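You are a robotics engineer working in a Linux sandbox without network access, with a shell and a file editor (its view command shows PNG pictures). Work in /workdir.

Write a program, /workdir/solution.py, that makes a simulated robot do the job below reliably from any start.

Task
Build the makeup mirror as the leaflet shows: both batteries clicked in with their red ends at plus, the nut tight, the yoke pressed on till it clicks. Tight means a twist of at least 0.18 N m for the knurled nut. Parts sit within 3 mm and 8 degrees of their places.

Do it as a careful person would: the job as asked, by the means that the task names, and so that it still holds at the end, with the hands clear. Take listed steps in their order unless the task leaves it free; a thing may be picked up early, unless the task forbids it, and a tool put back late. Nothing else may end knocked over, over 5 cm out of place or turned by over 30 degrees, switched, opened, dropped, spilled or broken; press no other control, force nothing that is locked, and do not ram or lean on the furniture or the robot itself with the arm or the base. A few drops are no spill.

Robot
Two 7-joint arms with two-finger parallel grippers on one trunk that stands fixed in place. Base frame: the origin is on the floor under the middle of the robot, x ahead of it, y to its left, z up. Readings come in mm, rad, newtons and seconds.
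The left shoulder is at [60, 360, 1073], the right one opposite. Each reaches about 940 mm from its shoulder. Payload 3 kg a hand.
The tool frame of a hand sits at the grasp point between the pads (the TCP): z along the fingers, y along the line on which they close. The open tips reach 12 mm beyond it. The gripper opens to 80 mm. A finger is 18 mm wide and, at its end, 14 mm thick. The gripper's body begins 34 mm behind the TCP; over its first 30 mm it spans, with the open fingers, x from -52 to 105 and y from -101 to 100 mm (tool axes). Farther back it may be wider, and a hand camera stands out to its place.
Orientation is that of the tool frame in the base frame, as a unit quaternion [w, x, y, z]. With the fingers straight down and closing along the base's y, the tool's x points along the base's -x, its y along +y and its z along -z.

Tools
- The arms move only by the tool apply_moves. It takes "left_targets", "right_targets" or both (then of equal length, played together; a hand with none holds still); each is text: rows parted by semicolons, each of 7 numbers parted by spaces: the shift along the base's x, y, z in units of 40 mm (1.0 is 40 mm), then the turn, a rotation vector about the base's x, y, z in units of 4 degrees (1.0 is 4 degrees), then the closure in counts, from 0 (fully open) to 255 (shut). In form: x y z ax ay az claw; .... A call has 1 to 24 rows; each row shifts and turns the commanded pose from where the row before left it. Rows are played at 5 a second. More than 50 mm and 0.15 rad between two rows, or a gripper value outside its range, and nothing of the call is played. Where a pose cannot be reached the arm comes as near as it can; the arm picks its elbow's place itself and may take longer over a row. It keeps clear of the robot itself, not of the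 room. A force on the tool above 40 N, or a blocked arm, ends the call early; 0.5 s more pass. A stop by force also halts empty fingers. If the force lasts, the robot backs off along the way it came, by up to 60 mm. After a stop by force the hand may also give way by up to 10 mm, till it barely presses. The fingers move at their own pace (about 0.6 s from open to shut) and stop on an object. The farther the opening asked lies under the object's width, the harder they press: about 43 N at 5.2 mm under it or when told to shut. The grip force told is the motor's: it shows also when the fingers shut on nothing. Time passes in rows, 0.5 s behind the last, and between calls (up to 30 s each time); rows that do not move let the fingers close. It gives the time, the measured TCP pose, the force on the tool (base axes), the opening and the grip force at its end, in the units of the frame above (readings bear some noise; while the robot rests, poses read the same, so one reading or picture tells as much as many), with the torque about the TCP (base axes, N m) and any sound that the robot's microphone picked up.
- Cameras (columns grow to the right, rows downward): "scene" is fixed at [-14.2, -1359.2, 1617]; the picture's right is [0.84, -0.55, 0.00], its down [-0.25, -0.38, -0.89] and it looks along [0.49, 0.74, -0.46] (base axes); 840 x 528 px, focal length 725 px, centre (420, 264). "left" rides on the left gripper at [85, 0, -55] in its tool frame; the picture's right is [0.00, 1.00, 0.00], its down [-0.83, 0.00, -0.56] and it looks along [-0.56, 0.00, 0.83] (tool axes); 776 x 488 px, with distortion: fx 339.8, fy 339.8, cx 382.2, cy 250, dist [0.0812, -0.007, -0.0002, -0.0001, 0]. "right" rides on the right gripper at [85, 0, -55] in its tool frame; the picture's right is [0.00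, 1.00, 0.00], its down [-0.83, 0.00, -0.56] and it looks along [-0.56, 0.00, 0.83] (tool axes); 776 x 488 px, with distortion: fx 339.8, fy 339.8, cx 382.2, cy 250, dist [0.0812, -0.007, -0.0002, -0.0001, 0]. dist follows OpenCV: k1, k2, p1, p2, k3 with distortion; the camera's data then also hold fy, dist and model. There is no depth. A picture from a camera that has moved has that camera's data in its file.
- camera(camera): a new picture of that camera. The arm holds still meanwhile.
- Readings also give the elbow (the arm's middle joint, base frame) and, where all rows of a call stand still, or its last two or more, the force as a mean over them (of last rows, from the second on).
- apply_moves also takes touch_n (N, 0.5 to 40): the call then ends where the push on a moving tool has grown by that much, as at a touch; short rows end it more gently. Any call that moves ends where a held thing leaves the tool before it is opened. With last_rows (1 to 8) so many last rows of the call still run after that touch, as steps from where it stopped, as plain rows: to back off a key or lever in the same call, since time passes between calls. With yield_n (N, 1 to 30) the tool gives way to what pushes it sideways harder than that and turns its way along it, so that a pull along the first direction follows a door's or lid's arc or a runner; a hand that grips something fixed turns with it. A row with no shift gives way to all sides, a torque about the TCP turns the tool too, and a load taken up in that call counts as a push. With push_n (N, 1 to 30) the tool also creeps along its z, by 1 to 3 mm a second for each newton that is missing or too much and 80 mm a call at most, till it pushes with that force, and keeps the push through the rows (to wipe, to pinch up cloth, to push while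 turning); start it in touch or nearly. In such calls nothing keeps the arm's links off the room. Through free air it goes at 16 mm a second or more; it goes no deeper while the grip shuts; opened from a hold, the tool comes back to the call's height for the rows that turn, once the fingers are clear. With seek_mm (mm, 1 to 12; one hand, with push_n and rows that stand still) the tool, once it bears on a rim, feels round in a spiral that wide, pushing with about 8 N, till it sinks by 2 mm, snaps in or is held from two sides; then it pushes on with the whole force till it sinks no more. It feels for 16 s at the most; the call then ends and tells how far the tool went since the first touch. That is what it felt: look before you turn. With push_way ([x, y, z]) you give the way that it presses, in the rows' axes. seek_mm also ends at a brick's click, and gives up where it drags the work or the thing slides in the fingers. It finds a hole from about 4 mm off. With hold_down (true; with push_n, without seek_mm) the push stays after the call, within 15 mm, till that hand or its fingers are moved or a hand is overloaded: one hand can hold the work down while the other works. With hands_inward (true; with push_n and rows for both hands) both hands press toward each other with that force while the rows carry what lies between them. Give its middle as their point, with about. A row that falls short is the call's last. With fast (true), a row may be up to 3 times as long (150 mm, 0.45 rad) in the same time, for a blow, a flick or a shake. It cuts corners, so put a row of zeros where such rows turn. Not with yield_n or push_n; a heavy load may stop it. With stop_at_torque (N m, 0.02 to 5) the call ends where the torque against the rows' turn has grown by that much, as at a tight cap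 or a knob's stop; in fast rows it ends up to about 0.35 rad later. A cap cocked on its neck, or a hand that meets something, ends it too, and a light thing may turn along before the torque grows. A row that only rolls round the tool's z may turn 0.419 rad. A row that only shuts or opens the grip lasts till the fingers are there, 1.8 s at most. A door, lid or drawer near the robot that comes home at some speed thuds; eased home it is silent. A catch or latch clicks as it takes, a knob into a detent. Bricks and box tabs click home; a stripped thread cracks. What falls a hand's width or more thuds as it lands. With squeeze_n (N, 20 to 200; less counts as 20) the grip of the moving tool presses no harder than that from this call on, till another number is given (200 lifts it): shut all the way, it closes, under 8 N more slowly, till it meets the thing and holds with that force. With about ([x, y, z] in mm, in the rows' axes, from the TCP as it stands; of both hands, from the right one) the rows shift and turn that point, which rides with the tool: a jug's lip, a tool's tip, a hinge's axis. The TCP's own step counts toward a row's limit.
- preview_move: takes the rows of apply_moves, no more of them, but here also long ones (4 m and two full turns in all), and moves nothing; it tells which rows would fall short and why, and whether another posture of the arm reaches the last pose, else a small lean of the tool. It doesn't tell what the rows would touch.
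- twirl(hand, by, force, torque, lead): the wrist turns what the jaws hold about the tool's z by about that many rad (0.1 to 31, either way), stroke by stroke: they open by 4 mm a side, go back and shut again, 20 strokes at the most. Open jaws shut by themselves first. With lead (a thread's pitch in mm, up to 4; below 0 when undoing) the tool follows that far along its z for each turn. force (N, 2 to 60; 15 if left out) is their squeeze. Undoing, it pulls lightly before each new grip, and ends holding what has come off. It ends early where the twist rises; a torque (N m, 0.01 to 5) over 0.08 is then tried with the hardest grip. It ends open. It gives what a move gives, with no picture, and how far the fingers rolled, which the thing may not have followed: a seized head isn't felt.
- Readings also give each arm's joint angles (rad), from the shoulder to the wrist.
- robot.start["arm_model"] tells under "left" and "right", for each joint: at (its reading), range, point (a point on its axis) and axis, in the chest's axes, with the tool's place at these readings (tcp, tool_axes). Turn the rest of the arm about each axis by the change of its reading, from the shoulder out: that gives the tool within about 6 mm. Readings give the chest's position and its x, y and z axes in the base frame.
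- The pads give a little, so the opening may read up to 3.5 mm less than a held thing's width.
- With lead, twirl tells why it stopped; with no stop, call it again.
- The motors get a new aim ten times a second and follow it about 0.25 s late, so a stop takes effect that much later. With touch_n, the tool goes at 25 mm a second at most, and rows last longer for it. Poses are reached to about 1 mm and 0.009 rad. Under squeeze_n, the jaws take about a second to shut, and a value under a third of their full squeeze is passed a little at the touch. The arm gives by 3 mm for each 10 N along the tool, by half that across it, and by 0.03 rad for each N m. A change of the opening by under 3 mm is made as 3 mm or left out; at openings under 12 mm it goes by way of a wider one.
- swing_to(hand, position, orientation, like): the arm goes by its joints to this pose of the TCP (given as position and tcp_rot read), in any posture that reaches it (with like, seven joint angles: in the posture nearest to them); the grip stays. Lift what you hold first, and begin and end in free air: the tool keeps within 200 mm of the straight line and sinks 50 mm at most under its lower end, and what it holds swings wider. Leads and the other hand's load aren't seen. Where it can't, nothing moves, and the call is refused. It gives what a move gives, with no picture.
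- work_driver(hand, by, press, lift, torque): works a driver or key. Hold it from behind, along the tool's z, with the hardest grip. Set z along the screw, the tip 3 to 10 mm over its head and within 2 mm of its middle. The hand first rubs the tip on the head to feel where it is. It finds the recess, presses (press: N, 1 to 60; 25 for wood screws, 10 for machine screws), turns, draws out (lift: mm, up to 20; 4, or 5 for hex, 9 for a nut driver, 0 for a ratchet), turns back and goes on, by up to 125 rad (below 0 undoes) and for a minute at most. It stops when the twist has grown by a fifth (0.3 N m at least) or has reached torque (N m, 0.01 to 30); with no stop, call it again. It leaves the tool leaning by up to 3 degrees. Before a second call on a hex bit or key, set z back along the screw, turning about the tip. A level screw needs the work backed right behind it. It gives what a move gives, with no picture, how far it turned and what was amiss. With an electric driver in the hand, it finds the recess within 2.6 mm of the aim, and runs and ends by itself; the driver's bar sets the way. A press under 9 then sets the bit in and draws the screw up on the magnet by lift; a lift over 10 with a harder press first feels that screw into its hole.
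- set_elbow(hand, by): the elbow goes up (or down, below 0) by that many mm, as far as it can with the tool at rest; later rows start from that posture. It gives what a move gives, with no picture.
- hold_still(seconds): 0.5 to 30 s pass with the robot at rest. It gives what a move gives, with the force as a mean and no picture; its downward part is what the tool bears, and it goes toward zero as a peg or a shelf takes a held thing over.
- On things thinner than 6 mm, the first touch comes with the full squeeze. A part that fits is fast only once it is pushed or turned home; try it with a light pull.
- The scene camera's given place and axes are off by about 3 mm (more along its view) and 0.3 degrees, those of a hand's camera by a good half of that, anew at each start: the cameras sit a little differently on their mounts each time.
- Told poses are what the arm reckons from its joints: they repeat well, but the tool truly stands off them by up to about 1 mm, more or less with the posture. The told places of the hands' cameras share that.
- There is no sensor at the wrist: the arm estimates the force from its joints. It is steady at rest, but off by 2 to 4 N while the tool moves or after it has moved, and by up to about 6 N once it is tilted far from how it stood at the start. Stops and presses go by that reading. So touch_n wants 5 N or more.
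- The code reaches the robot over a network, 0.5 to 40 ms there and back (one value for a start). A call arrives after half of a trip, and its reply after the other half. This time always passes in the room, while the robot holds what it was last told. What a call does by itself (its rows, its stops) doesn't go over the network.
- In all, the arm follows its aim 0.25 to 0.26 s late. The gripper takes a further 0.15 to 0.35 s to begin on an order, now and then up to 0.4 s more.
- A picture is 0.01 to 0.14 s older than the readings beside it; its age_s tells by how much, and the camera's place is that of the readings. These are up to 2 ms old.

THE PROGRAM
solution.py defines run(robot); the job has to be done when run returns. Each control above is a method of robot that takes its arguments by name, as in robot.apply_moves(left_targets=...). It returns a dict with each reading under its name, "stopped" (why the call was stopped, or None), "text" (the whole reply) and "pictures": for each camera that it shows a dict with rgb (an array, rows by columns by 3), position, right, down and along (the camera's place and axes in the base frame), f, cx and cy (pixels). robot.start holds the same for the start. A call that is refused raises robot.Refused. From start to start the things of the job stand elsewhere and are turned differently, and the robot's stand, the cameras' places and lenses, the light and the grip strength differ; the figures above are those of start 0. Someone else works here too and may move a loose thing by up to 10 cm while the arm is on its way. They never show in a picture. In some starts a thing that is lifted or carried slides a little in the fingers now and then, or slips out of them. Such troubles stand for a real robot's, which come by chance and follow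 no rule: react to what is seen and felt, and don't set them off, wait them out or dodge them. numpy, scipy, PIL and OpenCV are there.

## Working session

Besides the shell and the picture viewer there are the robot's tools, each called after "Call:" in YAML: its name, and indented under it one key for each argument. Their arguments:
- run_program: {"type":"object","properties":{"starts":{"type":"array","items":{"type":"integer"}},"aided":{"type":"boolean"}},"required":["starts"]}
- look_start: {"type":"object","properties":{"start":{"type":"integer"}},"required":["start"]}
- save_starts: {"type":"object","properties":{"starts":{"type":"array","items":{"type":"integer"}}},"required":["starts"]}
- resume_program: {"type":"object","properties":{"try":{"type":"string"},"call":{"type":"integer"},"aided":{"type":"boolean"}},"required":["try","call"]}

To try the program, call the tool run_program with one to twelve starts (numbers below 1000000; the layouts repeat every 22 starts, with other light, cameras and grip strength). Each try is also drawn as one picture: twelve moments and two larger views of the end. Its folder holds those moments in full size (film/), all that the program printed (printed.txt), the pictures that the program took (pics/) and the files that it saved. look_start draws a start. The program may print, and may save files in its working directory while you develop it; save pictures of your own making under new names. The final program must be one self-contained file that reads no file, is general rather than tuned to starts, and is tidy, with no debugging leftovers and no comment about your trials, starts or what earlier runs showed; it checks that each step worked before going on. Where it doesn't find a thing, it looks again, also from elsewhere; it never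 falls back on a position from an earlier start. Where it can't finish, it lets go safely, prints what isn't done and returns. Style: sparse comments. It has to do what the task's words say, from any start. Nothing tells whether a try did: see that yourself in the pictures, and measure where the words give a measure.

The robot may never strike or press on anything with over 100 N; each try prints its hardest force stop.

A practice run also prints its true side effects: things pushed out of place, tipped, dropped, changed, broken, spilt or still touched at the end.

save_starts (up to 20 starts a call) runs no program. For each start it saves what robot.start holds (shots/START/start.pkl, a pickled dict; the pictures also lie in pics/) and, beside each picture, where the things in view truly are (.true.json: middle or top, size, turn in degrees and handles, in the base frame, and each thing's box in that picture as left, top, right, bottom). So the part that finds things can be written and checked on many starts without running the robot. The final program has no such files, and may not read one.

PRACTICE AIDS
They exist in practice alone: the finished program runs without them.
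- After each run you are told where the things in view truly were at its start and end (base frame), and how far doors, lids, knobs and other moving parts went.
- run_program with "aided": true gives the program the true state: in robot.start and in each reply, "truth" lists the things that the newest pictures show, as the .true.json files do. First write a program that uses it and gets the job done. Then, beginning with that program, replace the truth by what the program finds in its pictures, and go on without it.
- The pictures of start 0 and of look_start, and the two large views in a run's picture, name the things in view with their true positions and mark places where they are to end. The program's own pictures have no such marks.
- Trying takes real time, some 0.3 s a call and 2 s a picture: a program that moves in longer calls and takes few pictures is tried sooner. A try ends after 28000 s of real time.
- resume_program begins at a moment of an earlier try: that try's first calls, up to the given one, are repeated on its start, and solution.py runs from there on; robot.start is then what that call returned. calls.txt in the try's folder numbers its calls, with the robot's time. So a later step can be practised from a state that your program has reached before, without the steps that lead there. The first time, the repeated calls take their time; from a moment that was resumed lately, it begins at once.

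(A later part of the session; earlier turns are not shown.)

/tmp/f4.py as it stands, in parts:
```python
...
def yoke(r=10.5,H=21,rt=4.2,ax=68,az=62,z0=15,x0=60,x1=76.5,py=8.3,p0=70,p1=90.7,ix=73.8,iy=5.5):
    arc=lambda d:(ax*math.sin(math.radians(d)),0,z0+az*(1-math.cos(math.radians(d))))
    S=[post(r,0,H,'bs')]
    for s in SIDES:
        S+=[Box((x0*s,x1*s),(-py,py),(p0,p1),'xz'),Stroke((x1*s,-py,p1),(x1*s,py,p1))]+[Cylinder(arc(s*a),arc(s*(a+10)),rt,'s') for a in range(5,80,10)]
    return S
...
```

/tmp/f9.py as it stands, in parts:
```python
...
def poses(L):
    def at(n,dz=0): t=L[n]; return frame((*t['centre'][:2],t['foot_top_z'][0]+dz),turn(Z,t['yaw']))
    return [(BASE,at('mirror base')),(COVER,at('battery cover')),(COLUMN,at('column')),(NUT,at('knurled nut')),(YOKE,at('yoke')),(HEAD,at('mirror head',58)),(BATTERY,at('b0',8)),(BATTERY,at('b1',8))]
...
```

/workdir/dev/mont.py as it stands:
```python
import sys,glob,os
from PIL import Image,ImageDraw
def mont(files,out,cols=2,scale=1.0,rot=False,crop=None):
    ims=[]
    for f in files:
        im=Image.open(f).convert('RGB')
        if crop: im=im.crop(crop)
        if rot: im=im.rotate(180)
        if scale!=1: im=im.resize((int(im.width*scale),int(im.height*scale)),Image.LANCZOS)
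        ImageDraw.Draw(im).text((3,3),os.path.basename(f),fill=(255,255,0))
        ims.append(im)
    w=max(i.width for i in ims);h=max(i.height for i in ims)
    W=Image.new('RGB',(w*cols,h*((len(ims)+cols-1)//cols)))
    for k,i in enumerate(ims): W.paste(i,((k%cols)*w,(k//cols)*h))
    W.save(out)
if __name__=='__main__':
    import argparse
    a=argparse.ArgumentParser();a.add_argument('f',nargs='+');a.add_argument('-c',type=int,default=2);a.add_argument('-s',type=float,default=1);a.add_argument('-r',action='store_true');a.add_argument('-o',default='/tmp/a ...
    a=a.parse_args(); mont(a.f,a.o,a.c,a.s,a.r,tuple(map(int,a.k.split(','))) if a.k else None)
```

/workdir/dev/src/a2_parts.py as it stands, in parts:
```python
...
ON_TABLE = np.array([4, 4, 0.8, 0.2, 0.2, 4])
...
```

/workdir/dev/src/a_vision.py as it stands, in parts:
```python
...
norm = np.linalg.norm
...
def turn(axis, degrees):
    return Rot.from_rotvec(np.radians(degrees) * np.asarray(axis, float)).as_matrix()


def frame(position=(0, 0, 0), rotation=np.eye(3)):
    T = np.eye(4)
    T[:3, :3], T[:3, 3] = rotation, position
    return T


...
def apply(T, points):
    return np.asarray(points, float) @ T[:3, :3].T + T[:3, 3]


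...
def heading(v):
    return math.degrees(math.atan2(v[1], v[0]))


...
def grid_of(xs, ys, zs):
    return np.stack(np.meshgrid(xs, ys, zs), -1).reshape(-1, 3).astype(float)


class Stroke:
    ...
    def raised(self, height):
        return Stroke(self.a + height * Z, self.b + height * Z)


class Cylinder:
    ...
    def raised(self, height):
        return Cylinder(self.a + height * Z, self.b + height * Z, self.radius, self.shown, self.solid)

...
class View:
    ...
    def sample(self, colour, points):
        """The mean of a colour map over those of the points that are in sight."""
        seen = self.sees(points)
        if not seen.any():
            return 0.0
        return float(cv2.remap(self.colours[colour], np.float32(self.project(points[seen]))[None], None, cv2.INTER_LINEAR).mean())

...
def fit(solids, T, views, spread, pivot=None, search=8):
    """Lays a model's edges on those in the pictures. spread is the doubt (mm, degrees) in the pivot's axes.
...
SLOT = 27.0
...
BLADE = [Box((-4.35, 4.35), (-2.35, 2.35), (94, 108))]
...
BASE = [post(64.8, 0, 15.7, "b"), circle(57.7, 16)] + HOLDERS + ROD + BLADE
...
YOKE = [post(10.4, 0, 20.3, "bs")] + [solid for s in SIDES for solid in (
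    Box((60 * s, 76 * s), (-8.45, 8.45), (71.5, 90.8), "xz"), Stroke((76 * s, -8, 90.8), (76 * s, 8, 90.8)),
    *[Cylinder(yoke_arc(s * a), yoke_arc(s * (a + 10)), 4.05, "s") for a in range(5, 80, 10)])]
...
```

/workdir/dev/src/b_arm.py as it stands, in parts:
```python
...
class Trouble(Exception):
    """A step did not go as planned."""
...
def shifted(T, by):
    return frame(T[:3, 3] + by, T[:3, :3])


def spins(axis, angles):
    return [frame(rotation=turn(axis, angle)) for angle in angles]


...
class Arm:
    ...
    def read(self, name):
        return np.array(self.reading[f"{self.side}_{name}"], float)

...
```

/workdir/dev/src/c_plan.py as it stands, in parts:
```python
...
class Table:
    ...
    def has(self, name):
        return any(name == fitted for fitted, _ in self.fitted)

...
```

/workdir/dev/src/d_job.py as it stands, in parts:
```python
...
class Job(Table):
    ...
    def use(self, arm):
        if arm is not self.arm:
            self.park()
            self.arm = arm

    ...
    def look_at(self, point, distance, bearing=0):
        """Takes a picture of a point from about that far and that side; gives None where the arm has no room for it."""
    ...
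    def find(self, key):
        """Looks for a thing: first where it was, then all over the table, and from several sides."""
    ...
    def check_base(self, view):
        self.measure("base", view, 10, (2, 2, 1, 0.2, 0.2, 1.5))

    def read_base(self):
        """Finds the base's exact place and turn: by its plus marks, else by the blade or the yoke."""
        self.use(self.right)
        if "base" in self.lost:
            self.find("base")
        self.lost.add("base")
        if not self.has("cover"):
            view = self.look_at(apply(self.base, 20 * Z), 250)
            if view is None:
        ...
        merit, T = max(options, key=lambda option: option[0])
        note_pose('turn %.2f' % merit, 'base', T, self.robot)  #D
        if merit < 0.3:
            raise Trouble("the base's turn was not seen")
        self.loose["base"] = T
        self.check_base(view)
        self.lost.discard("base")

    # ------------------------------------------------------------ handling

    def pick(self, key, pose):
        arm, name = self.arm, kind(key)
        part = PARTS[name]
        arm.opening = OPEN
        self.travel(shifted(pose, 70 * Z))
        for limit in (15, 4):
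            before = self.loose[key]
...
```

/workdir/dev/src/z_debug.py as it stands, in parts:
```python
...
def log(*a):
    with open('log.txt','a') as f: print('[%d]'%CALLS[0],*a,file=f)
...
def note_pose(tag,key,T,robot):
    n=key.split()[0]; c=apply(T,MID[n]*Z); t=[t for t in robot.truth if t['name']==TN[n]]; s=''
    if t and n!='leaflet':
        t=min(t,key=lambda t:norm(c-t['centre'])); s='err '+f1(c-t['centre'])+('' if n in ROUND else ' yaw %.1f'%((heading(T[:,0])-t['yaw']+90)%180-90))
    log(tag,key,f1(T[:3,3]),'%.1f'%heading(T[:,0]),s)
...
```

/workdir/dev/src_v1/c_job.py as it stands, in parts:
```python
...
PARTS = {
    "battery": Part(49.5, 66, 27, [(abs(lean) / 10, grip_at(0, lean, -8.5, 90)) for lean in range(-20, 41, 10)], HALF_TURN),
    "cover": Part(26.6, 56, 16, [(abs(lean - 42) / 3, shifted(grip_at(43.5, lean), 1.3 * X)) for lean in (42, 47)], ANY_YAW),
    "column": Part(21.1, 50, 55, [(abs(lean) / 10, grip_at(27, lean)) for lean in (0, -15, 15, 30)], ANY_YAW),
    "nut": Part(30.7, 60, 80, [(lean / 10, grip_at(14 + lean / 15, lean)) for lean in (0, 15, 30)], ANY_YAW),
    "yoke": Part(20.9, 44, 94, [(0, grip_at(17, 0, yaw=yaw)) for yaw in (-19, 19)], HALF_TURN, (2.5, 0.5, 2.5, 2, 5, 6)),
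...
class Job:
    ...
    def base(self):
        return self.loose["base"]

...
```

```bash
        steps = [("readying the base", self.set_base), ("the first battery", self.put_battery), ("the second battery", self.put_battery),
                 *[(f"the {name}", functools.partial(self.thread_on, name)) for name in ROUND],
                 ("tightening the nut", self.screw_nut), ("the yoke", self.put_yoke), ("the mirror head", self.put_head)]
        self.survey()
        save_state(self, 'survey')  #D
        for i, (title, step) in enumerate(steps):
            for attempt in range(6):
                try:
                    if "base" in self.lost:
                        self.read_base()
                    step()
                    break
                except Trouble as trouble:
                    print(f"{title}: {trouble}")
                    log('TROUBLE', title, trouble)  #D
                    self.recover()
            else:
                return [title for title, _ in steps[i:]]
            save_state(self, title + str(i))  #D
        return []
EOF
python3 - <<'EOF'
p='/workdir/dev/src/b_arm.py'; s=open(p).read()
s=s.replace('''    def press(self):''','''    def spin(self, degrees, step=20.0, **options):
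        """Turns the downward hand about its own axis, anticlockwise from above."""
        count = math.ceil(abs(degrees) / step + 1e-6)
        speeds = np.r_[0.4, np.ones(count), 0.4]
        return self.play([self.pose @ spin for spin in spins(-Z, degrees * np.cumsum(speeds) / speeds.sum())], **options)

    def press(self):''')
s=s.replace('''def tilt_and_yaw(T):''','''def spins(axis, angles):
    return [frame(rotation=turn(axis, angle)) for angle in angles]


def tilt_and_yaw(T):''')
open(p,'w').write(s)
p='/workdir/dev/src/c_plan.py'; s=open(p).read()
s=s.replace('''def spins(axis, angles):
    return [frame(rotation=turn(axis, angle)) for angle in angles]


''','')
open(p,'w').write(s)
p='/workdir/dev/src/a2_parts.py'; s=open(p).read()
s=s[:s.index('def sightings')]+'''def levelled(name, T):
    """The same pose with its z as nearly up as the thing's symmetry allows."""
    if name != "battery":
        return T
    side = unit(np.cross(Z, T[:3, 0]))
    return frame(T[:3, 3], np.column_stack([T[:3, 0], side, np.cross(T[:3, 0], side)]))


def sightings(name, views, area=WHOLE_TABLE, lift=0.0):
    """The poses in which a thing seems to lie in an area, the likeliest first."""
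    solids, stances = THINGS[name]
    found = []
    for pattern, stance, yaws in stances:
        for score, T in detect(pattern, shifted(stance, lift * Z), yaws, views, area, 3):
            if score > 0.6:
                near = sorted(views, key=lambda view: norm(view.eye - T[:3, 3]))[:4]
                T, share = fit(solids, T, near, ON_TABLE, upright_pivot(T))
                found.append((score ** 2 * share, T))
    log('sightings', name, ' '.join('%.2f %s' % (m, f1(T[:3, 3])) for m, T in found))  #D
    return [T for merit, T in sorted(found, key=lambda pair: -pair[0]) if merit > 0.2]
'''
open(p,'w').write(s)
p='/workdir/dev/src/z_debug.py'; s=open(p).read()
s=s.replace("not in('robot','left','right','views')},arms={a.side:dict(told_mount=a.told_mount,","not in('robot','left','right','views','arm')},active=job.arm.side,views=[(v.picture,v.pose,v.tool) for v in job.views] if tag=='survey' else None,arms={a.side:dict(wood=a.wood,calibrated=a.calibrated,told_mount=a.told_mount,")
s=s.replace("""    r=robot.hold_still""","""    job.arm=getattr(job,st['active']); job.views=[View(*v) for v in pickle.load(open('/workdir/runs/%s/dbg.pkl'%(root or run),'rb'))['states']['survey']['views']]
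    r=robot.hold_still""").replace("def resumed(robot,run,tag):","def resumed(robot,run,tag,root=None):")
open(p,'w').write(s)
EOF
git mv 2>/dev/null; rm dev/src/c_job.py
cat > dev/src/x1.py <<'EOF'

def run(robot):
    robot=Counting(robot); job=Job(robot); t=_time.time()
    try:
        print('left:',job.build()); job.park()
    except Exception: log(traceback.format_exc()); print(traceback.format_exc()[-400:])
    log('real time %.0f'%(_time.time()-t)); dump()
EOF
cat > dev/mk <<'EOF'
#!/bin/bash
cd /workdir; python3 dev/build.py a_vision a2_parts b_arm c_plan d_job ${1:-x1}
EOF
chmod +x dev/mk; dev/mk
cat > /tmp/t.py <<'EOF'
import sys,time; sys.path.insert(0,'/workdir/dev')
from off import *
m=load(); globals().update({k:v for k,v in vars(m).items() if not k.startswith('__')}); m.log=lambda *a:None
for s in range(22):
    j=true_job(m,s); arm=j.right; out=[]; t=time.time()
    j.loose.update({k+' rest':v for k,v in j.rests.items()})
    pts=j.obstacles('base'); base=j.base
    if not j.handy(base,pts,3):
        nearby=cKDTree(pts[:,:2])
        for x, y, angle in sorted(grid_of(range(-160, 161, 10), range(-160, 161, 10), range(-45, 46, 5)), key=lambda v: norm(v * (1, 1, 1.5))):
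            place = frame(base[:3, 3] + (x, y, 0), turn(Z, angle) @ base[:3, :3])
            if nearby.query(place[:2, 3])[0] > 75 and j.handy(place, pts, 16): break
        out.append('BASE %d %d %d c%.0f t%.0f'%(x,y,angle,j.plan_grip(arm,'base',[place])[0],time.time()-t)); j.loose['base']=place
    def show(key,seats):
        c,p=j.plan_grip(arm,key,[j.base@x for x in seats]); out.append('%s %.0f'%(key[:3],c)+('' if p is None else '/%.0f'%np.degrees(norm(tilt_and_yaw(p)[0]))))
    for k in('battery 1','battery 2'): show(k,[stand(0,y,38)@x for y in(-27,27) for x in spins(X,range(-60,61,5))])
    del j.loose['battery 1'],j.loose['battery 2']
    for n in('cover','column','nut','yoke','head'):
        show(n,[shifted(x,(PARTS[n].seat+10*(n=='nut'))*Z) for x in PARTS[n].turns]); del j.loose[n]; j.fitted.append((n,stand(0,0,PARTS[n].seat)))
    print(s,' '.join(out),'t%.0f'%(time.time()-t),flush=True)
EOF
python3 /tmp/t.py
```

```text
1381 lines
0 bat 9/0 bat 9/0 cov inf col 3/0 nut 3/15 yok 6/0 hea inf t10
1 BASE 0 0 -20 c1 t1 bat 9/0 bat 9/0 cov 3/42 col 3/0 nut 1/0 yok 6/0 hea 1/0 t15
2 bat 9/0 bat 9/0 cov 3/42 col 3/0 nut 5/15 yok 6/0 hea 1/0 t10
3 bat 9/0 bat 9/0 cov 3/42 col 3/0 nut 1/0 yok 7/0 hea 0/0 t12
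4 bat 9/0 bat 9/0 cov 2/42 col 3/0 nut inf yok 6/0 hea 0/0 t11
5 bat 9/0 bat 9/0 cov 2/42 col 4/15 nut 4/15 yok 6/0 hea inf t10
6 BASE -10 0 15 c1 t1 bat 9/0 bat 9/0 cov 6/42 col 5/30 nut 6/30 yok 6/0 hea inf t4
7 bat 9/0 bat 9/0 cov 5/42 col 5/30 nut 0/0 yok 6/0 hea 2/0 t5
8 bat 9/0 bat 9/0 cov 4/42 col 3/0 nut inf yok 6/0 hea 2/10 t10
9 BASE -50 -50 20 c5 t5 bat 9/0 bat 9/0 cov inf col 3/0 nut 5/30 yok 7/0 hea 2/0 t11
10 bat 9/0 bat 9/0 cov 3/42 col 4/0 nut 4/15 yok 6/0 hea 2/0 t8
11 bat 9/0 bat 9/0 cov 2/42 col 5/30 nut 2/0 yok 7/0 hea 0/0 t10
12 bat 9/0 bat 9/0 cov 6/42 col 3/0 nut 1/0 yok 7/0 hea 0/0 t12
13 BASE -40 -10 -15 c1 t2 bat 9/0 bat 9/0 cov inf col 4/0 nut inf yok 6/0 hea 2/10 t10
14 bat 9/0 bat 10/0 cov 2/42 col 3/0 nut 1/0 yok 6/0 hea 1/0 t15
15 BASE 0 30 -10 c1 t1 bat 9/0 bat 9/0 cov 4/42 col 3/0 nut 1/0 yok 6/0 hea 0/0 t13
16 BASE -10 0 15 c1 t1 bat 9/0 bat 9/0 cov 6/42 col 3/0 nut 4/15 yok 6/0 hea 6/30 t11
17 BASE -20 0 0 c3 t1 bat 9/0 bat 9/0 cov 5/42 col inf nut inf yok 7/0 hea 7/30 t5
18 bat 8/0 bat 9/0 cov 3/42 col 3/0 nut 3/15 yok 6/0 hea 3/10 t11
19 BASE -20 0 -5 c1 t1 bat 9/0 bat 9/0 cov 3/42 col 7/30 nut 5/30 yok 7/0 hea 1/0 t8
20 bat 8/0 bat 9/0 cov 4/42 col 3/0 nut 5/30 yok 6/0 hea 1/0 t10
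21 bat 9/0 bat 10/0 cov 8/47 col 3/0 nut 0/0 yok 6/0 hea 0/0 t9
```

```bash
cd /workdir; cat > dev/sm <<'EOF'
#!/bin/bash
# sm RUN : per-start summary
for d in /workdir/runs/$1*; do echo "== $(basename $d)"; grep -E "${2:-TROUBLE|Traceback|Error|poor|real time|click|left to go|seat |wall|base goes|confirm|turn 0}" $d/log.txt | grep -v " mv " | sed -E 's/ \([0-9. -]+\) [-0-9.]+ err/ err/' | cut -c1-110 | tr '\n' ';' | sed 's/;\[/; [/g'; echo; done
EOF
chmod +x dev/sm
```

```text
(no output)
```

Call:
run_program:
  starts: [1,9]
  aided: true

```text
start 1: the program ran to its end; ended at 43 s after 18 calls; force stops 0; side effects: lm base is still touched; picture: runs/022_start1/film.png
truly, at the start (base frame, mm): mirror base middle [669.0, -235.0, 794.0], turned -49.0 degrees; battery cover middle [739.0, -45.0, 759.0], turned 89.0 degrees; column middle [512.0, -134.0, 752.0], turned 14.0 degrees; mirror head middle [798.0, -518.0, 813.0], turned -57.0 degrees; battery middle [575.0, -55.0, 755.0], turned -98.0 degrees; battery middle [619.0, -61.0, 755.0], turned 82.0 degrees; knurled nut middle [547.0, 40.0, 746.0], turned -175.0 degrees; yoke middle [644.0, -562.0, 797.0], turned -73.0 degrees; mirror rest middle [798.0, -518.0, 779.0], turned -57.0 degrees; yoke rest middle [644.0, -562.0, 752.0], turned -73.0 degrees; battery rest middle [597.0, -58.0, 746.0], turned -98.0 degrees
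truly, at the end (base frame, mm): mirror base middle [670.0, -235.0, 819.0], turned -49.0 degrees; battery cover middle [739.0, -45.0, 759.0], turned 89.0 degrees; column middle [512.0, -134.0, 752.0], turned 14.0 degrees; mirror head middle [798.0, -518.0, 813.0], turned -57.0 degrees; battery middle [575.0, -55.0, 755.0], turned -98.0 degrees; battery middle [619.0, -61.0, 755.0], turned 82.0 degrees; knurled nut middle [547.0, 40.0, 746.0], turned -175.0 degrees; yoke middle [644.0, -562.0, 797.0], turned -73.0 degrees; battery rest middle [597.0, -58.0, 746.0], turned -98.0 degrees; mirror rest middle [798.0, -518.0, 779.0], turned -57.0 degrees; yoke rest middle [644.0, -562.0, 752.0], turned -73.0 degrees; mirror leaflet middle [1030.0, -10.0, 873.0], turned -86.0 degrees
~~~^^^^^^^^^
  File "solution.py", line 1058, in put_down
    self.look()
    ~~~~~~~~~^^
  File "solution.py", line 904, in look
    self.check_hold(view)
    ~~~~~~~~~~~~~~~^^^^^^
  File "solution.py", line 1041, in check_hold
    T, share = fits[fits[1][1] > fits[0][1] + 0.08]
               ~~~~^^^^^^^^^^^^^^^^^^^^^^^^^^^^^^^^
TypeError: list indices must be integers or slices, not numpy.bool

start 9: the program ran to its end; ended at 96 s after 58 calls; force stops 0; side effects: none; picture: runs/022_start9/film.png
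truly, at the start (base frame, mm): mirror base middle [770.0, 76.0, 794.0], turned -2.0 degrees; battery cover middle [753.0, 308.0, 759.0], turned -115.0 degrees; column middle [672.0, -52.0, 752.0], turned -177.0 degrees; mirror head middle [730.0, -387.0, 813.0], turned -94.0 degrees; battery middle [555.0, 45.0, 755.0], turned -78.0 degrees; battery middle [598.0, 54.0, 755.0], turned 102.0 degrees; knurled nut middle [594.0, 299.0, 746.0], turned 47.0 degrees; yoke middle [586.0, -416.0, 797.0], turned -89.0 degrees; battery rest middle [576.0, 50.0, 746.0], turned -78.0 degrees
truly, at the end (base frame, mm): mirror base middle [770.0, 76.0, 794.0], turned -2.0 degrees; battery cover middle [753.0, 308.0, 759.0], turned -115.0 degrees; column middle [672.0, -52.0, 752.0], turned -177.0 degrees; mirror head middle [730.0, -387.0, 813.0], turned -94.0 degrees; battery middle [555.0, 45.0, 755.0], turned -78.0 degrees; battery middle [598.0, 54.0, 755.0], turned 102.0 degrees; knurled nut middle [594.0, 299.0, 746.0], turned 47.0 degrees; yoke middle [586.0, -416.0, 797.0], turned -89.0 degrees; yoke rest middle [586.0, -416.0, 752.0], turned -89.0 degrees; mirror rest middle [730.0, -387.0, 779.0], turned -94.0 degrees
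readying the base: the base's turn was not seen
readying the base: the base's turn was not seen
readying the base: the base's turn was not seen
readying the base: the base's turn was not seen
readying the base: the base's turn was not seen
readying the base: the base's turn was not seen
left: ['readying the base', 'the first battery', 'the second battery', 'the cover', 'the column', 'the nut', 'tightening the nut', 'the yoke', 'the mirror head']
```

```bash
cd /workdir; dev/sm 022
```

```text
== 022_start1
[7] wall 485.0; [9] turn 0.68 base err (-0.6 0.9 0.2) yaw 2.2; [9] base goes by 0.0 0.0 -20.0; [18] Traceback (most recent call last):;TypeError: list indices must be integers or slices, not numpy.bool; [18] real time 49;
== 022_start9
[7] wall 580.0; [9] turn 0.00 base err (0.1 -1.1 0.5) yaw 0.3; [9] TROUBLE readying the base the base's turn was not seen; [16] confirm 0.73; [18] turn 0.00 base err (0.0 -1.5 -0.0) yaw 0.1; [18] TROUBLE readying the base the base's turn was not seen; [25] confirm 0.75; [27] turn 0.00 base err (0.0 -1.5 0.1) yaw -0.0; [27] TROUBLE readying the base the base's turn was not seen; [34] confirm 0.73; [36] turn 0.00 base err (0.1 -1.5 0.3) yaw 0.3; [36] TROUBLE readying the base the base's turn was not seen; [43] confirm 0.72; [45] turn 0.00 base err (0.4 -1.5 0.2) yaw -0.5; [45] TROUBLE readying the base the base's turn was not seen; [52] confirm 0.72; [54] turn 0.00 base err (0.2 -2.0 0.2) yaw 0.0; [54] TROUBLE readying the base the base's turn was not seen; [58] real time 82;
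```

```bash
cd /workdir; dev/lg 022_start9 "note base" 150 | head -24; ls runs/022_start9/pics | head -12; python3 dev/mont.py $(ls runs/022_start9/pics/*right.png | sed -n '3,4p') -c 2 -s 0.9
```

```text
[7] note base (768.9 74.8 740.4) -1.7 err (-1.3 -1.2 0.9) yaw 0.3
[7] sightings head 0.79 (729.6 -387.0 811.8) 0.18 (729.4 -374.3 812.7) 0.07 (716.8 -419.8 812.9)
[7] note head (729.6 -387.0 811.8) 85.9 err (-0.4 -0.0 -1.2) yaw -0.1
[7] sightings yoke 0.49 (585.2 -415.9 751.3) 0.08 (589.6 -394.9 752.1)
[7] note yoke (585.2 -415.9 751.3) 90.7 err (-0.7 0.2 -0.2) yaw -0.3
[7] sightings cover 0.80 (751.6 306.5 740.9) 0.21 (747.7 301.2 740.7) 0.60 (751.6 306.6 740.8)
[7] note cover (751.6 306.5 740.9) -0.2 err (-1.5 -1.5 1.4)
[7] sightings battery 0.77 (597.6 53.2 754.7) 0.78 (554.2 45.1 754.5) 0.09 (567.8 67.8 754.8)
[7] note battery 1 (554.2 45.1 754.5) -78.7 err (-0.8 0.1 -0.5) yaw -0.7
[7] note battery 2 (597.6 53.2 754.7) 101.7 err (-0.4 -0.8 -0.3) yaw -0.3
[7] sightings nut 0.86 (592.8 297.3 740.0) 0.04 (614.4 297.9 740.1) 0.06 (592.3 275.8 740.0)
[7] note nut (592.8 297.3 740.0) -0.0 err (-1.2 -1.7 -0.0)
[7] sightings column 0.66 (671.1 -52.5 739.7) 0.02 (591.8 -360.0 740.1) 0.03 (693.0 67.6 740.0)
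[7] note column (671.1 -52.5 739.7) 0.0 err (-0.9 -0.5 0.2)
[7] ===== survey
[7] way 0 905.0 81
[8]   mv r t34 16 (716.9 42.3 915.6) y32 e (-0.7 0.5 -0.2) 0.2 F (2.2 -0.2 2.3) Tz -0.13 w80.0  
[9] look r base (770 76 794) y-2 t0
[9] turn 0.00 base (770.2 74.8 740.0) -1.7 err (0.1 -1.1 0.5) yaw 0.3
[9] TROUBLE readying the base the base's turn was not seen
[11]   mv r t36 2 (717.2 42.3 915.4) y32 e (0.0 0.0 0.0) 0.0 F (-0.5 -0.4 1.6) Tz -0.17 w80.0  
[12]   mv r t38 5 (717.3 42.5 945.4) y32 e (0.1 0.2 0.0) 0.1 F (2.6 0.5 1.4) Tz -0.16 w80.0  
[12] way 0 905.0 80
[13]   mv r t39 4 (675.2 15.5 958.6) y32 e (0.1 -0.1 0.3) 0.2 F (-0.5 -1.0 0.8) Tz 0.00 w80.0  
000_left.json
000_left.png
000_right.json
000_right.png
000_scene.json
000_scene.png
002_left.json
002_left.png
006_right.json
006_right.png
008_right.json
008_right.png
```

View /tmp/a.png

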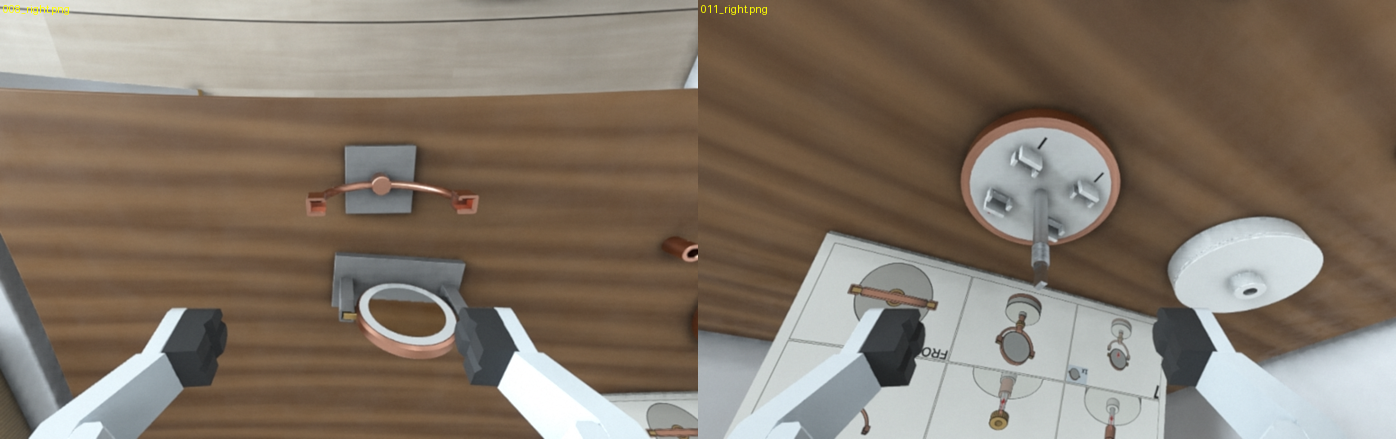

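```bash
cd /workdir; python3 - <<'EOF'
p='/workdir/dev/src/d_job.py'; s=open(p).read()
s=s.replace("fits[fits[1][1] > fits[0][1] + 0.08]","fits[1] if fits[1][1] > fits[0][1] + 0.08 else fits[0]")
a=s.index("    def read_base(self):"); b=s.index("    # ------------------------------------------------------------ handling")
s=s[:a]+'''    def turn_by_marks(self, views):
        T = fit(BASE[:2], self.base, views, ON_TABLE, search=14)[0]
        marks = grid_of((36, 38.7, 41.5), (-SLOT, SLOT), 16)
        return [(views[-1].sample("red", apply(T @ spin, marks)), T @ spin) for spin in spins(Z, range(0, 360, 2))]

    def turn_by_shape(self, views):
        self.check_base(views[-1])
        shape = [solid.raised(PARTS["yoke"].seat) for solid in YOKE] if self.has("yoke") else BLADE
        fits = [fit(shape, self.base @ spin, views, np.array([1, 1, 1, 0.1, 0.1, 8]), shifted(self.base, 108 * Z), 6)
                for spin in spins(Z, range(-90, 90, 10))]
        return [(share, frame(self.base[:3, 3], turn(Z, heading(T[:, 0])))) for T, share in fits]

    def read_base(self):
        """Finds the base's exact place and turn: by its plus marks, else by the blade or the yoke."""
        self.use(self.right)
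        if "base" in self.lost:
            self.find("base")
        covered, views = self.has("cover"), []
        height, distance = (150, 250) if self.has("yoke") else (108, 85) if covered else (20, 250)
        for bearing in (0, 70, 180, -70):
            view = self.look_at(apply(self.base, height * Z), distance, bearing)
            views += [view] if view else []
            if view and len(views) > covered:
                merit, T = max(self.turn_by_shape(views) if covered else self.turn_by_marks(views), key=lambda option: option[0])
                note_pose('turn %.2f' % merit, 'base', T, self.robot)  #D
                if merit > 0.35:
                    self.loose["base"] = T
                    return self.check_base(view)
        self.lost.add("base")
        raise Trouble("the base's turn was not seen")

'''+s[b:]
open(p,'w').write(s)
p='/workdir/dev/src/a2_parts.py'; s=open(p).read()
s=s.replace('''    return [T for merit, T in sorted(found, key=lambda pair: -pair[0]) if merit > 0.2]
''','''    poses = [T for merit, T in sorted(found, key=lambda pair: -pair[0]) if merit > 0.2]
    return [T for i, T in enumerate(poses) if all(norm((T - better)[:3, 3]) > 13 for better in poses[:i])]
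''')
open(p,'w').write(s)
EOF
dev/mk
```

```text
1382 lines
```

Call:
run_program:
  starts: [1,9]
  aided: true

```text
start 1: the program ran to its end; ended at 458 s after 275 calls; force stops 0; side effects: none; picture: runs/023_start1/film.png
truly, at the start (base frame, mm): mirror base middle [669.0, -235.0, 794.0], turned -49.0 degrees; battery cover middle [739.0, -45.0, 759.0], turned 89.0 degrees; column middle [512.0, -134.0, 752.0], turned 14.0 degrees; mirror head middle [798.0, -518.0, 813.0], turned -57.0 degrees; battery middle [575.0, -55.0, 755.0], turned -98.0 degrees; battery middle [619.0, -61.0, 755.0], turned 82.0 degrees; knurled nut middle [547.0, 40.0, 746.0], turned -175.0 degrees; yoke middle [644.0, -562.0, 797.0], turned -73.0 degrees; mirror rest middle [798.0, -518.0, 779.0], turned -57.0 degrees; yoke rest middle [644.0, -562.0, 752.0], turned -73.0 degrees; battery rest middle [597.0, -58.0, 746.0], turned -98.0 degrees
truly, at the end (base frame, mm): mirror base middle [671.0, -236.0, 794.0], turned -86.0 degrees; battery cover middle [670.0, -237.0, 775.0], turned 49.0 degrees; column middle [671.0, -236.0, 807.0], turned -12.0 degrees; mirror head middle [670.0, -237.0, 919.0], turned -86.0 degrees; battery middle [698.0, -235.0, 767.0], turned -87.0 degrees; battery middle [644.0, -238.0, 767.0], turned -86.0 degrees; knurled nut middle [671.0, -236.0, 826.0], turned 151.0 degrees; yoke middle [671.0, -236.0, 880.0], turned -86.0 degrees; yoke rest middle [643.0, -562.0, 752.0], turned -76.0 degrees
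the nut: stopped in row 5 (right hand): the held thing left the tool; the commanded pose is now the measured one
the yoke: the yoke did not go on
the yoke: the yoke did not go on
the yoke: the yoke did not go on
left: []

start 9: the program ran to its end; ended at 622 s after 388 calls; force stops 0; side effects: none; picture: runs/023_start9/film.png
truly, at the start (base frame, mm): mirror base middle [770.0, 76.0, 794.0], turned -2.0 degrees; battery cover middle [753.0, 308.0, 759.0], turned -115.0 degrees; column middle [672.0, -52.0, 752.0], turned -177.0 degrees; mirror head middle [730.0, -387.0, 813.0], turned -94.0 degrees; battery middle [555.0, 45.0, 755.0], turned -78.0 degrees; battery middle [598.0, 54.0, 755.0], turned 102.0 degrees; knurled nut middle [594.0, 299.0, 746.0], turned 47.0 degrees; yoke middle [586.0, -416.0, 797.0], turned -89.0 degrees; battery rest middle [576.0, 50.0, 746.0], turned -78.0 degrees
truly, at the end (base frame, mm): mirror base middle [736.0, 11.0, 794.0], turned 13.0 degrees; battery cover middle [736.0, 11.0, 775.0], turned -34.0 degrees; column middle [735.0, 11.0, 807.0], turned 162.0 degrees; mirror head middle [730.0, -387.0, 813.0], turned -94.0 degrees; battery middle [729.0, 37.0, 767.0], turned 13.0 degrees; battery middle [742.0, -15.0, 767.0], turned 13.0 degrees; knurled nut middle [736.0, 11.0, 826.0], turned -56.0 degrees; yoke middle [729.0, -35.0, 826.0], turned -172.0 degrees; yoke rest middle [586.0, -416.0, 752.0], turned -93.0 degrees; mirror rest middle [730.0, -387.0, 779.0], turned -94.0 degrees
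readying the base: the base's turn was not seen
the cover: the cover did not go on
the cover: the cover slipped out
the cover: the cover did not go on
the column: the column did not go on
the yoke: the yoke did not go on
the yoke: the yoke did not go on
the yoke: the yoke did not go on
the yoke: the yoke did not go on
the yoke: the yoke did not go on
the yoke: the yoke did not go on
left: ['the yoke', 'the mirror head']
```

```bash
cd /workdir; dev/sm 023
```

```text
== 023_start1
[7] wall 485.0; [9] turn 0.72 base err (-0.3 0.6 1.0) yaw 2.1; [9] base goes by 0.0 0.0 -20.0; [26] turn 0.68 base err (-1.1 0.5 0.1) yaw 2.5; [47] click True height -0.4; [50] seat battery 0.72 (-0.2 0.6 -1.5 0.0 -0.3 -0.9); [72] click True height 1.1; [75] seat battery 0.69 (-0.9 0.4 1.2 0.0 0.6 0.4); [91] left to go 6.2; [96] seat cover 0.95 (0.5 -0.4 0.5 0.2 0.3 -0.0); [111] left to go 0.5; [115] seat column 0.80 (-0.2 0.5 -0.6 -1.7 -1.3 0.0); [123] TROUBLE the nut stopped in row 5 (right hand): the held thing left the tool; the commanded pose is now t; [131] confirm 0.86; [146] left to go -0.3; [150] seat nut 0.84 (-0.3 0.3 0.4 -0.8 -0.3 0.0); [199] seat nut 0.69 (-0.6 0.3 -0.4 -0.4 0.8 -0.0); [203] turn 0.54 base err (-1.6 -0.6 0.2) yaw 3.0; [218] left to go 13.1; [219] TROUBLE the yoke the yoke did not go on; [228] left to go 14.7; [229] TROUBLE the yoke the yoke did not go on; [238] left to go 13.8; [239] TROUBLE the yoke the yoke did not go on; [248] left to go 2.3; [250] click True height 1.3; [255] seat yoke 0.61 (0.3 -0.6 -0.4 -0.4 0.5 0.0); [270] left to go -0.9; [274] seat head 0.80 (-0.1 -0.1 -1.0 0.1 -0.9 -0.4); [275] real time 552;
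== 023_start9
[7] wall 580.0; [9] turn 0.00 base err (-0.1 -1.5 0.2) yaw 0.2; [11] turn 0.28 base err (0.4 -1.4 -0.8) yaw -0.3; [13] turn 0.76 base err (0.8 -1.4 -1.1) yaw 1.6; [13] base goes by -60.0 -30.0 25.0; [31] turn 0.00 base err (-43.2 38.7 0.9) yaw 0.7; [33] turn 0.00 base err (-42.0 39.6 0.9) yaw 0.7; [35] turn 0.00 base err (-42.4 38.6 0.9) yaw 0.7; [38] turn 0.00 base err (-42.8 39.8 0.8) yaw 0.7; [38] TROUBLE readying the base the base's turn was not seen; [45] confirm 0.53; [47] turn 0.00 base err (0.0 -0.8 0.2) yaw -18.9; [49] turn 0.49 base err (0.8 -1.2 -0.8) yaw 0.7; [51] turn 0.00 base err (-0.2 -0.8 0.1) yaw 0.0; [53] turn 0.53 base err (0.5 -1.1 -0.9) yaw 1.6; [53] base goes by -30.0 10.0 0.0; [70] turn 0.25 base err (-0.1 -1.5 0.8) yaw 2.1; [72] turn 0.73 base err (0.9 -2.0 -0.8) yaw 1.8; [95] click True height 3.3; [98] seat battery 0.73 (-0.4 -0.6 -1.3 0.0 0.2 0.4); [122] click True height 3.2; [125] seat battery 0.73 (-0.5 -0.0 -1.2 0.0 -0.1 0.5); [159] left to go 59.3; [160] TROUBLE the cover the cover did not go on; [169] left to go 96.5; [170] TROUBLE the cover the cover slipped out; [178] confirm 0.52; [195] left to go 52.7; [196] TROUBLE the cover the cover did not go on; [206] left to go -1.3; [210] seat cover 0.95 (0.9 -0.2 -0.1 -0.0 -0.1 0.0); [228] left to go 35.4; [229] TROUBLE the column the column did not go on; [238] left to go -1.8; [242] seat column 0.85 (0.6 0.2 -1.1 -0.1 2.3 0.0); [258] left to go -1.4; [262] seat nut 0.90 (0.2 -0.1 -0.2 -0.1 -0.3 -0.0); [313] seat nut 0.70 (-0.2 0.2 -0.8 0.6 1.3 -0.0); [317] turn 0.68 base err (0.7 -2.1 0.1) yaw 0.4; [332] left to go 16.8; [333] TROUBLE the yoke the yoke did not go on; [342] left to go 17.4; [343] TROUBLE the yoke the yoke did not go on; [352] left to go 17.9; [353] TROUBLE the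 yoke the yoke did not go on; [362] left to go 17.3; [363] TROUBLE the yoke the yoke did not go on; [372] left to go 17.9; [373] TROUBLE the yoke the yoke did not go on; [384] left to go 17.4; [385] TROUBLE the yoke the yoke did not go on; [388] real time 696;
```

```bash
cd /workdir; ls; ls dev dev/src; wc -l dev/src/*
```

```text
dev
pics
runs
shots
solution.py
start0
dev:
build.py
geo.py
layouts.py
lg
lib0.py
lib1.py
mk
mont.py
off.py
refine.py
sm
src
src_v1
views.py
vis0.py
vis1.py

dev/src:
a2_parts.py
a_vision.py
b_arm.py
c_plan.py
d_job.py
x1.py
x2.py
z_debug.py
   69 dev/src/a2_parts.py
  424 dev/src/a_vision.py
  173 dev/src/b_arm.py
  165 dev/src/c_plan.py
  498 dev/src/d_job.py
    7 dev/src/x1.py
   19 dev/src/x2.py
   46 dev/src/z_debug.py
 1401 total
```

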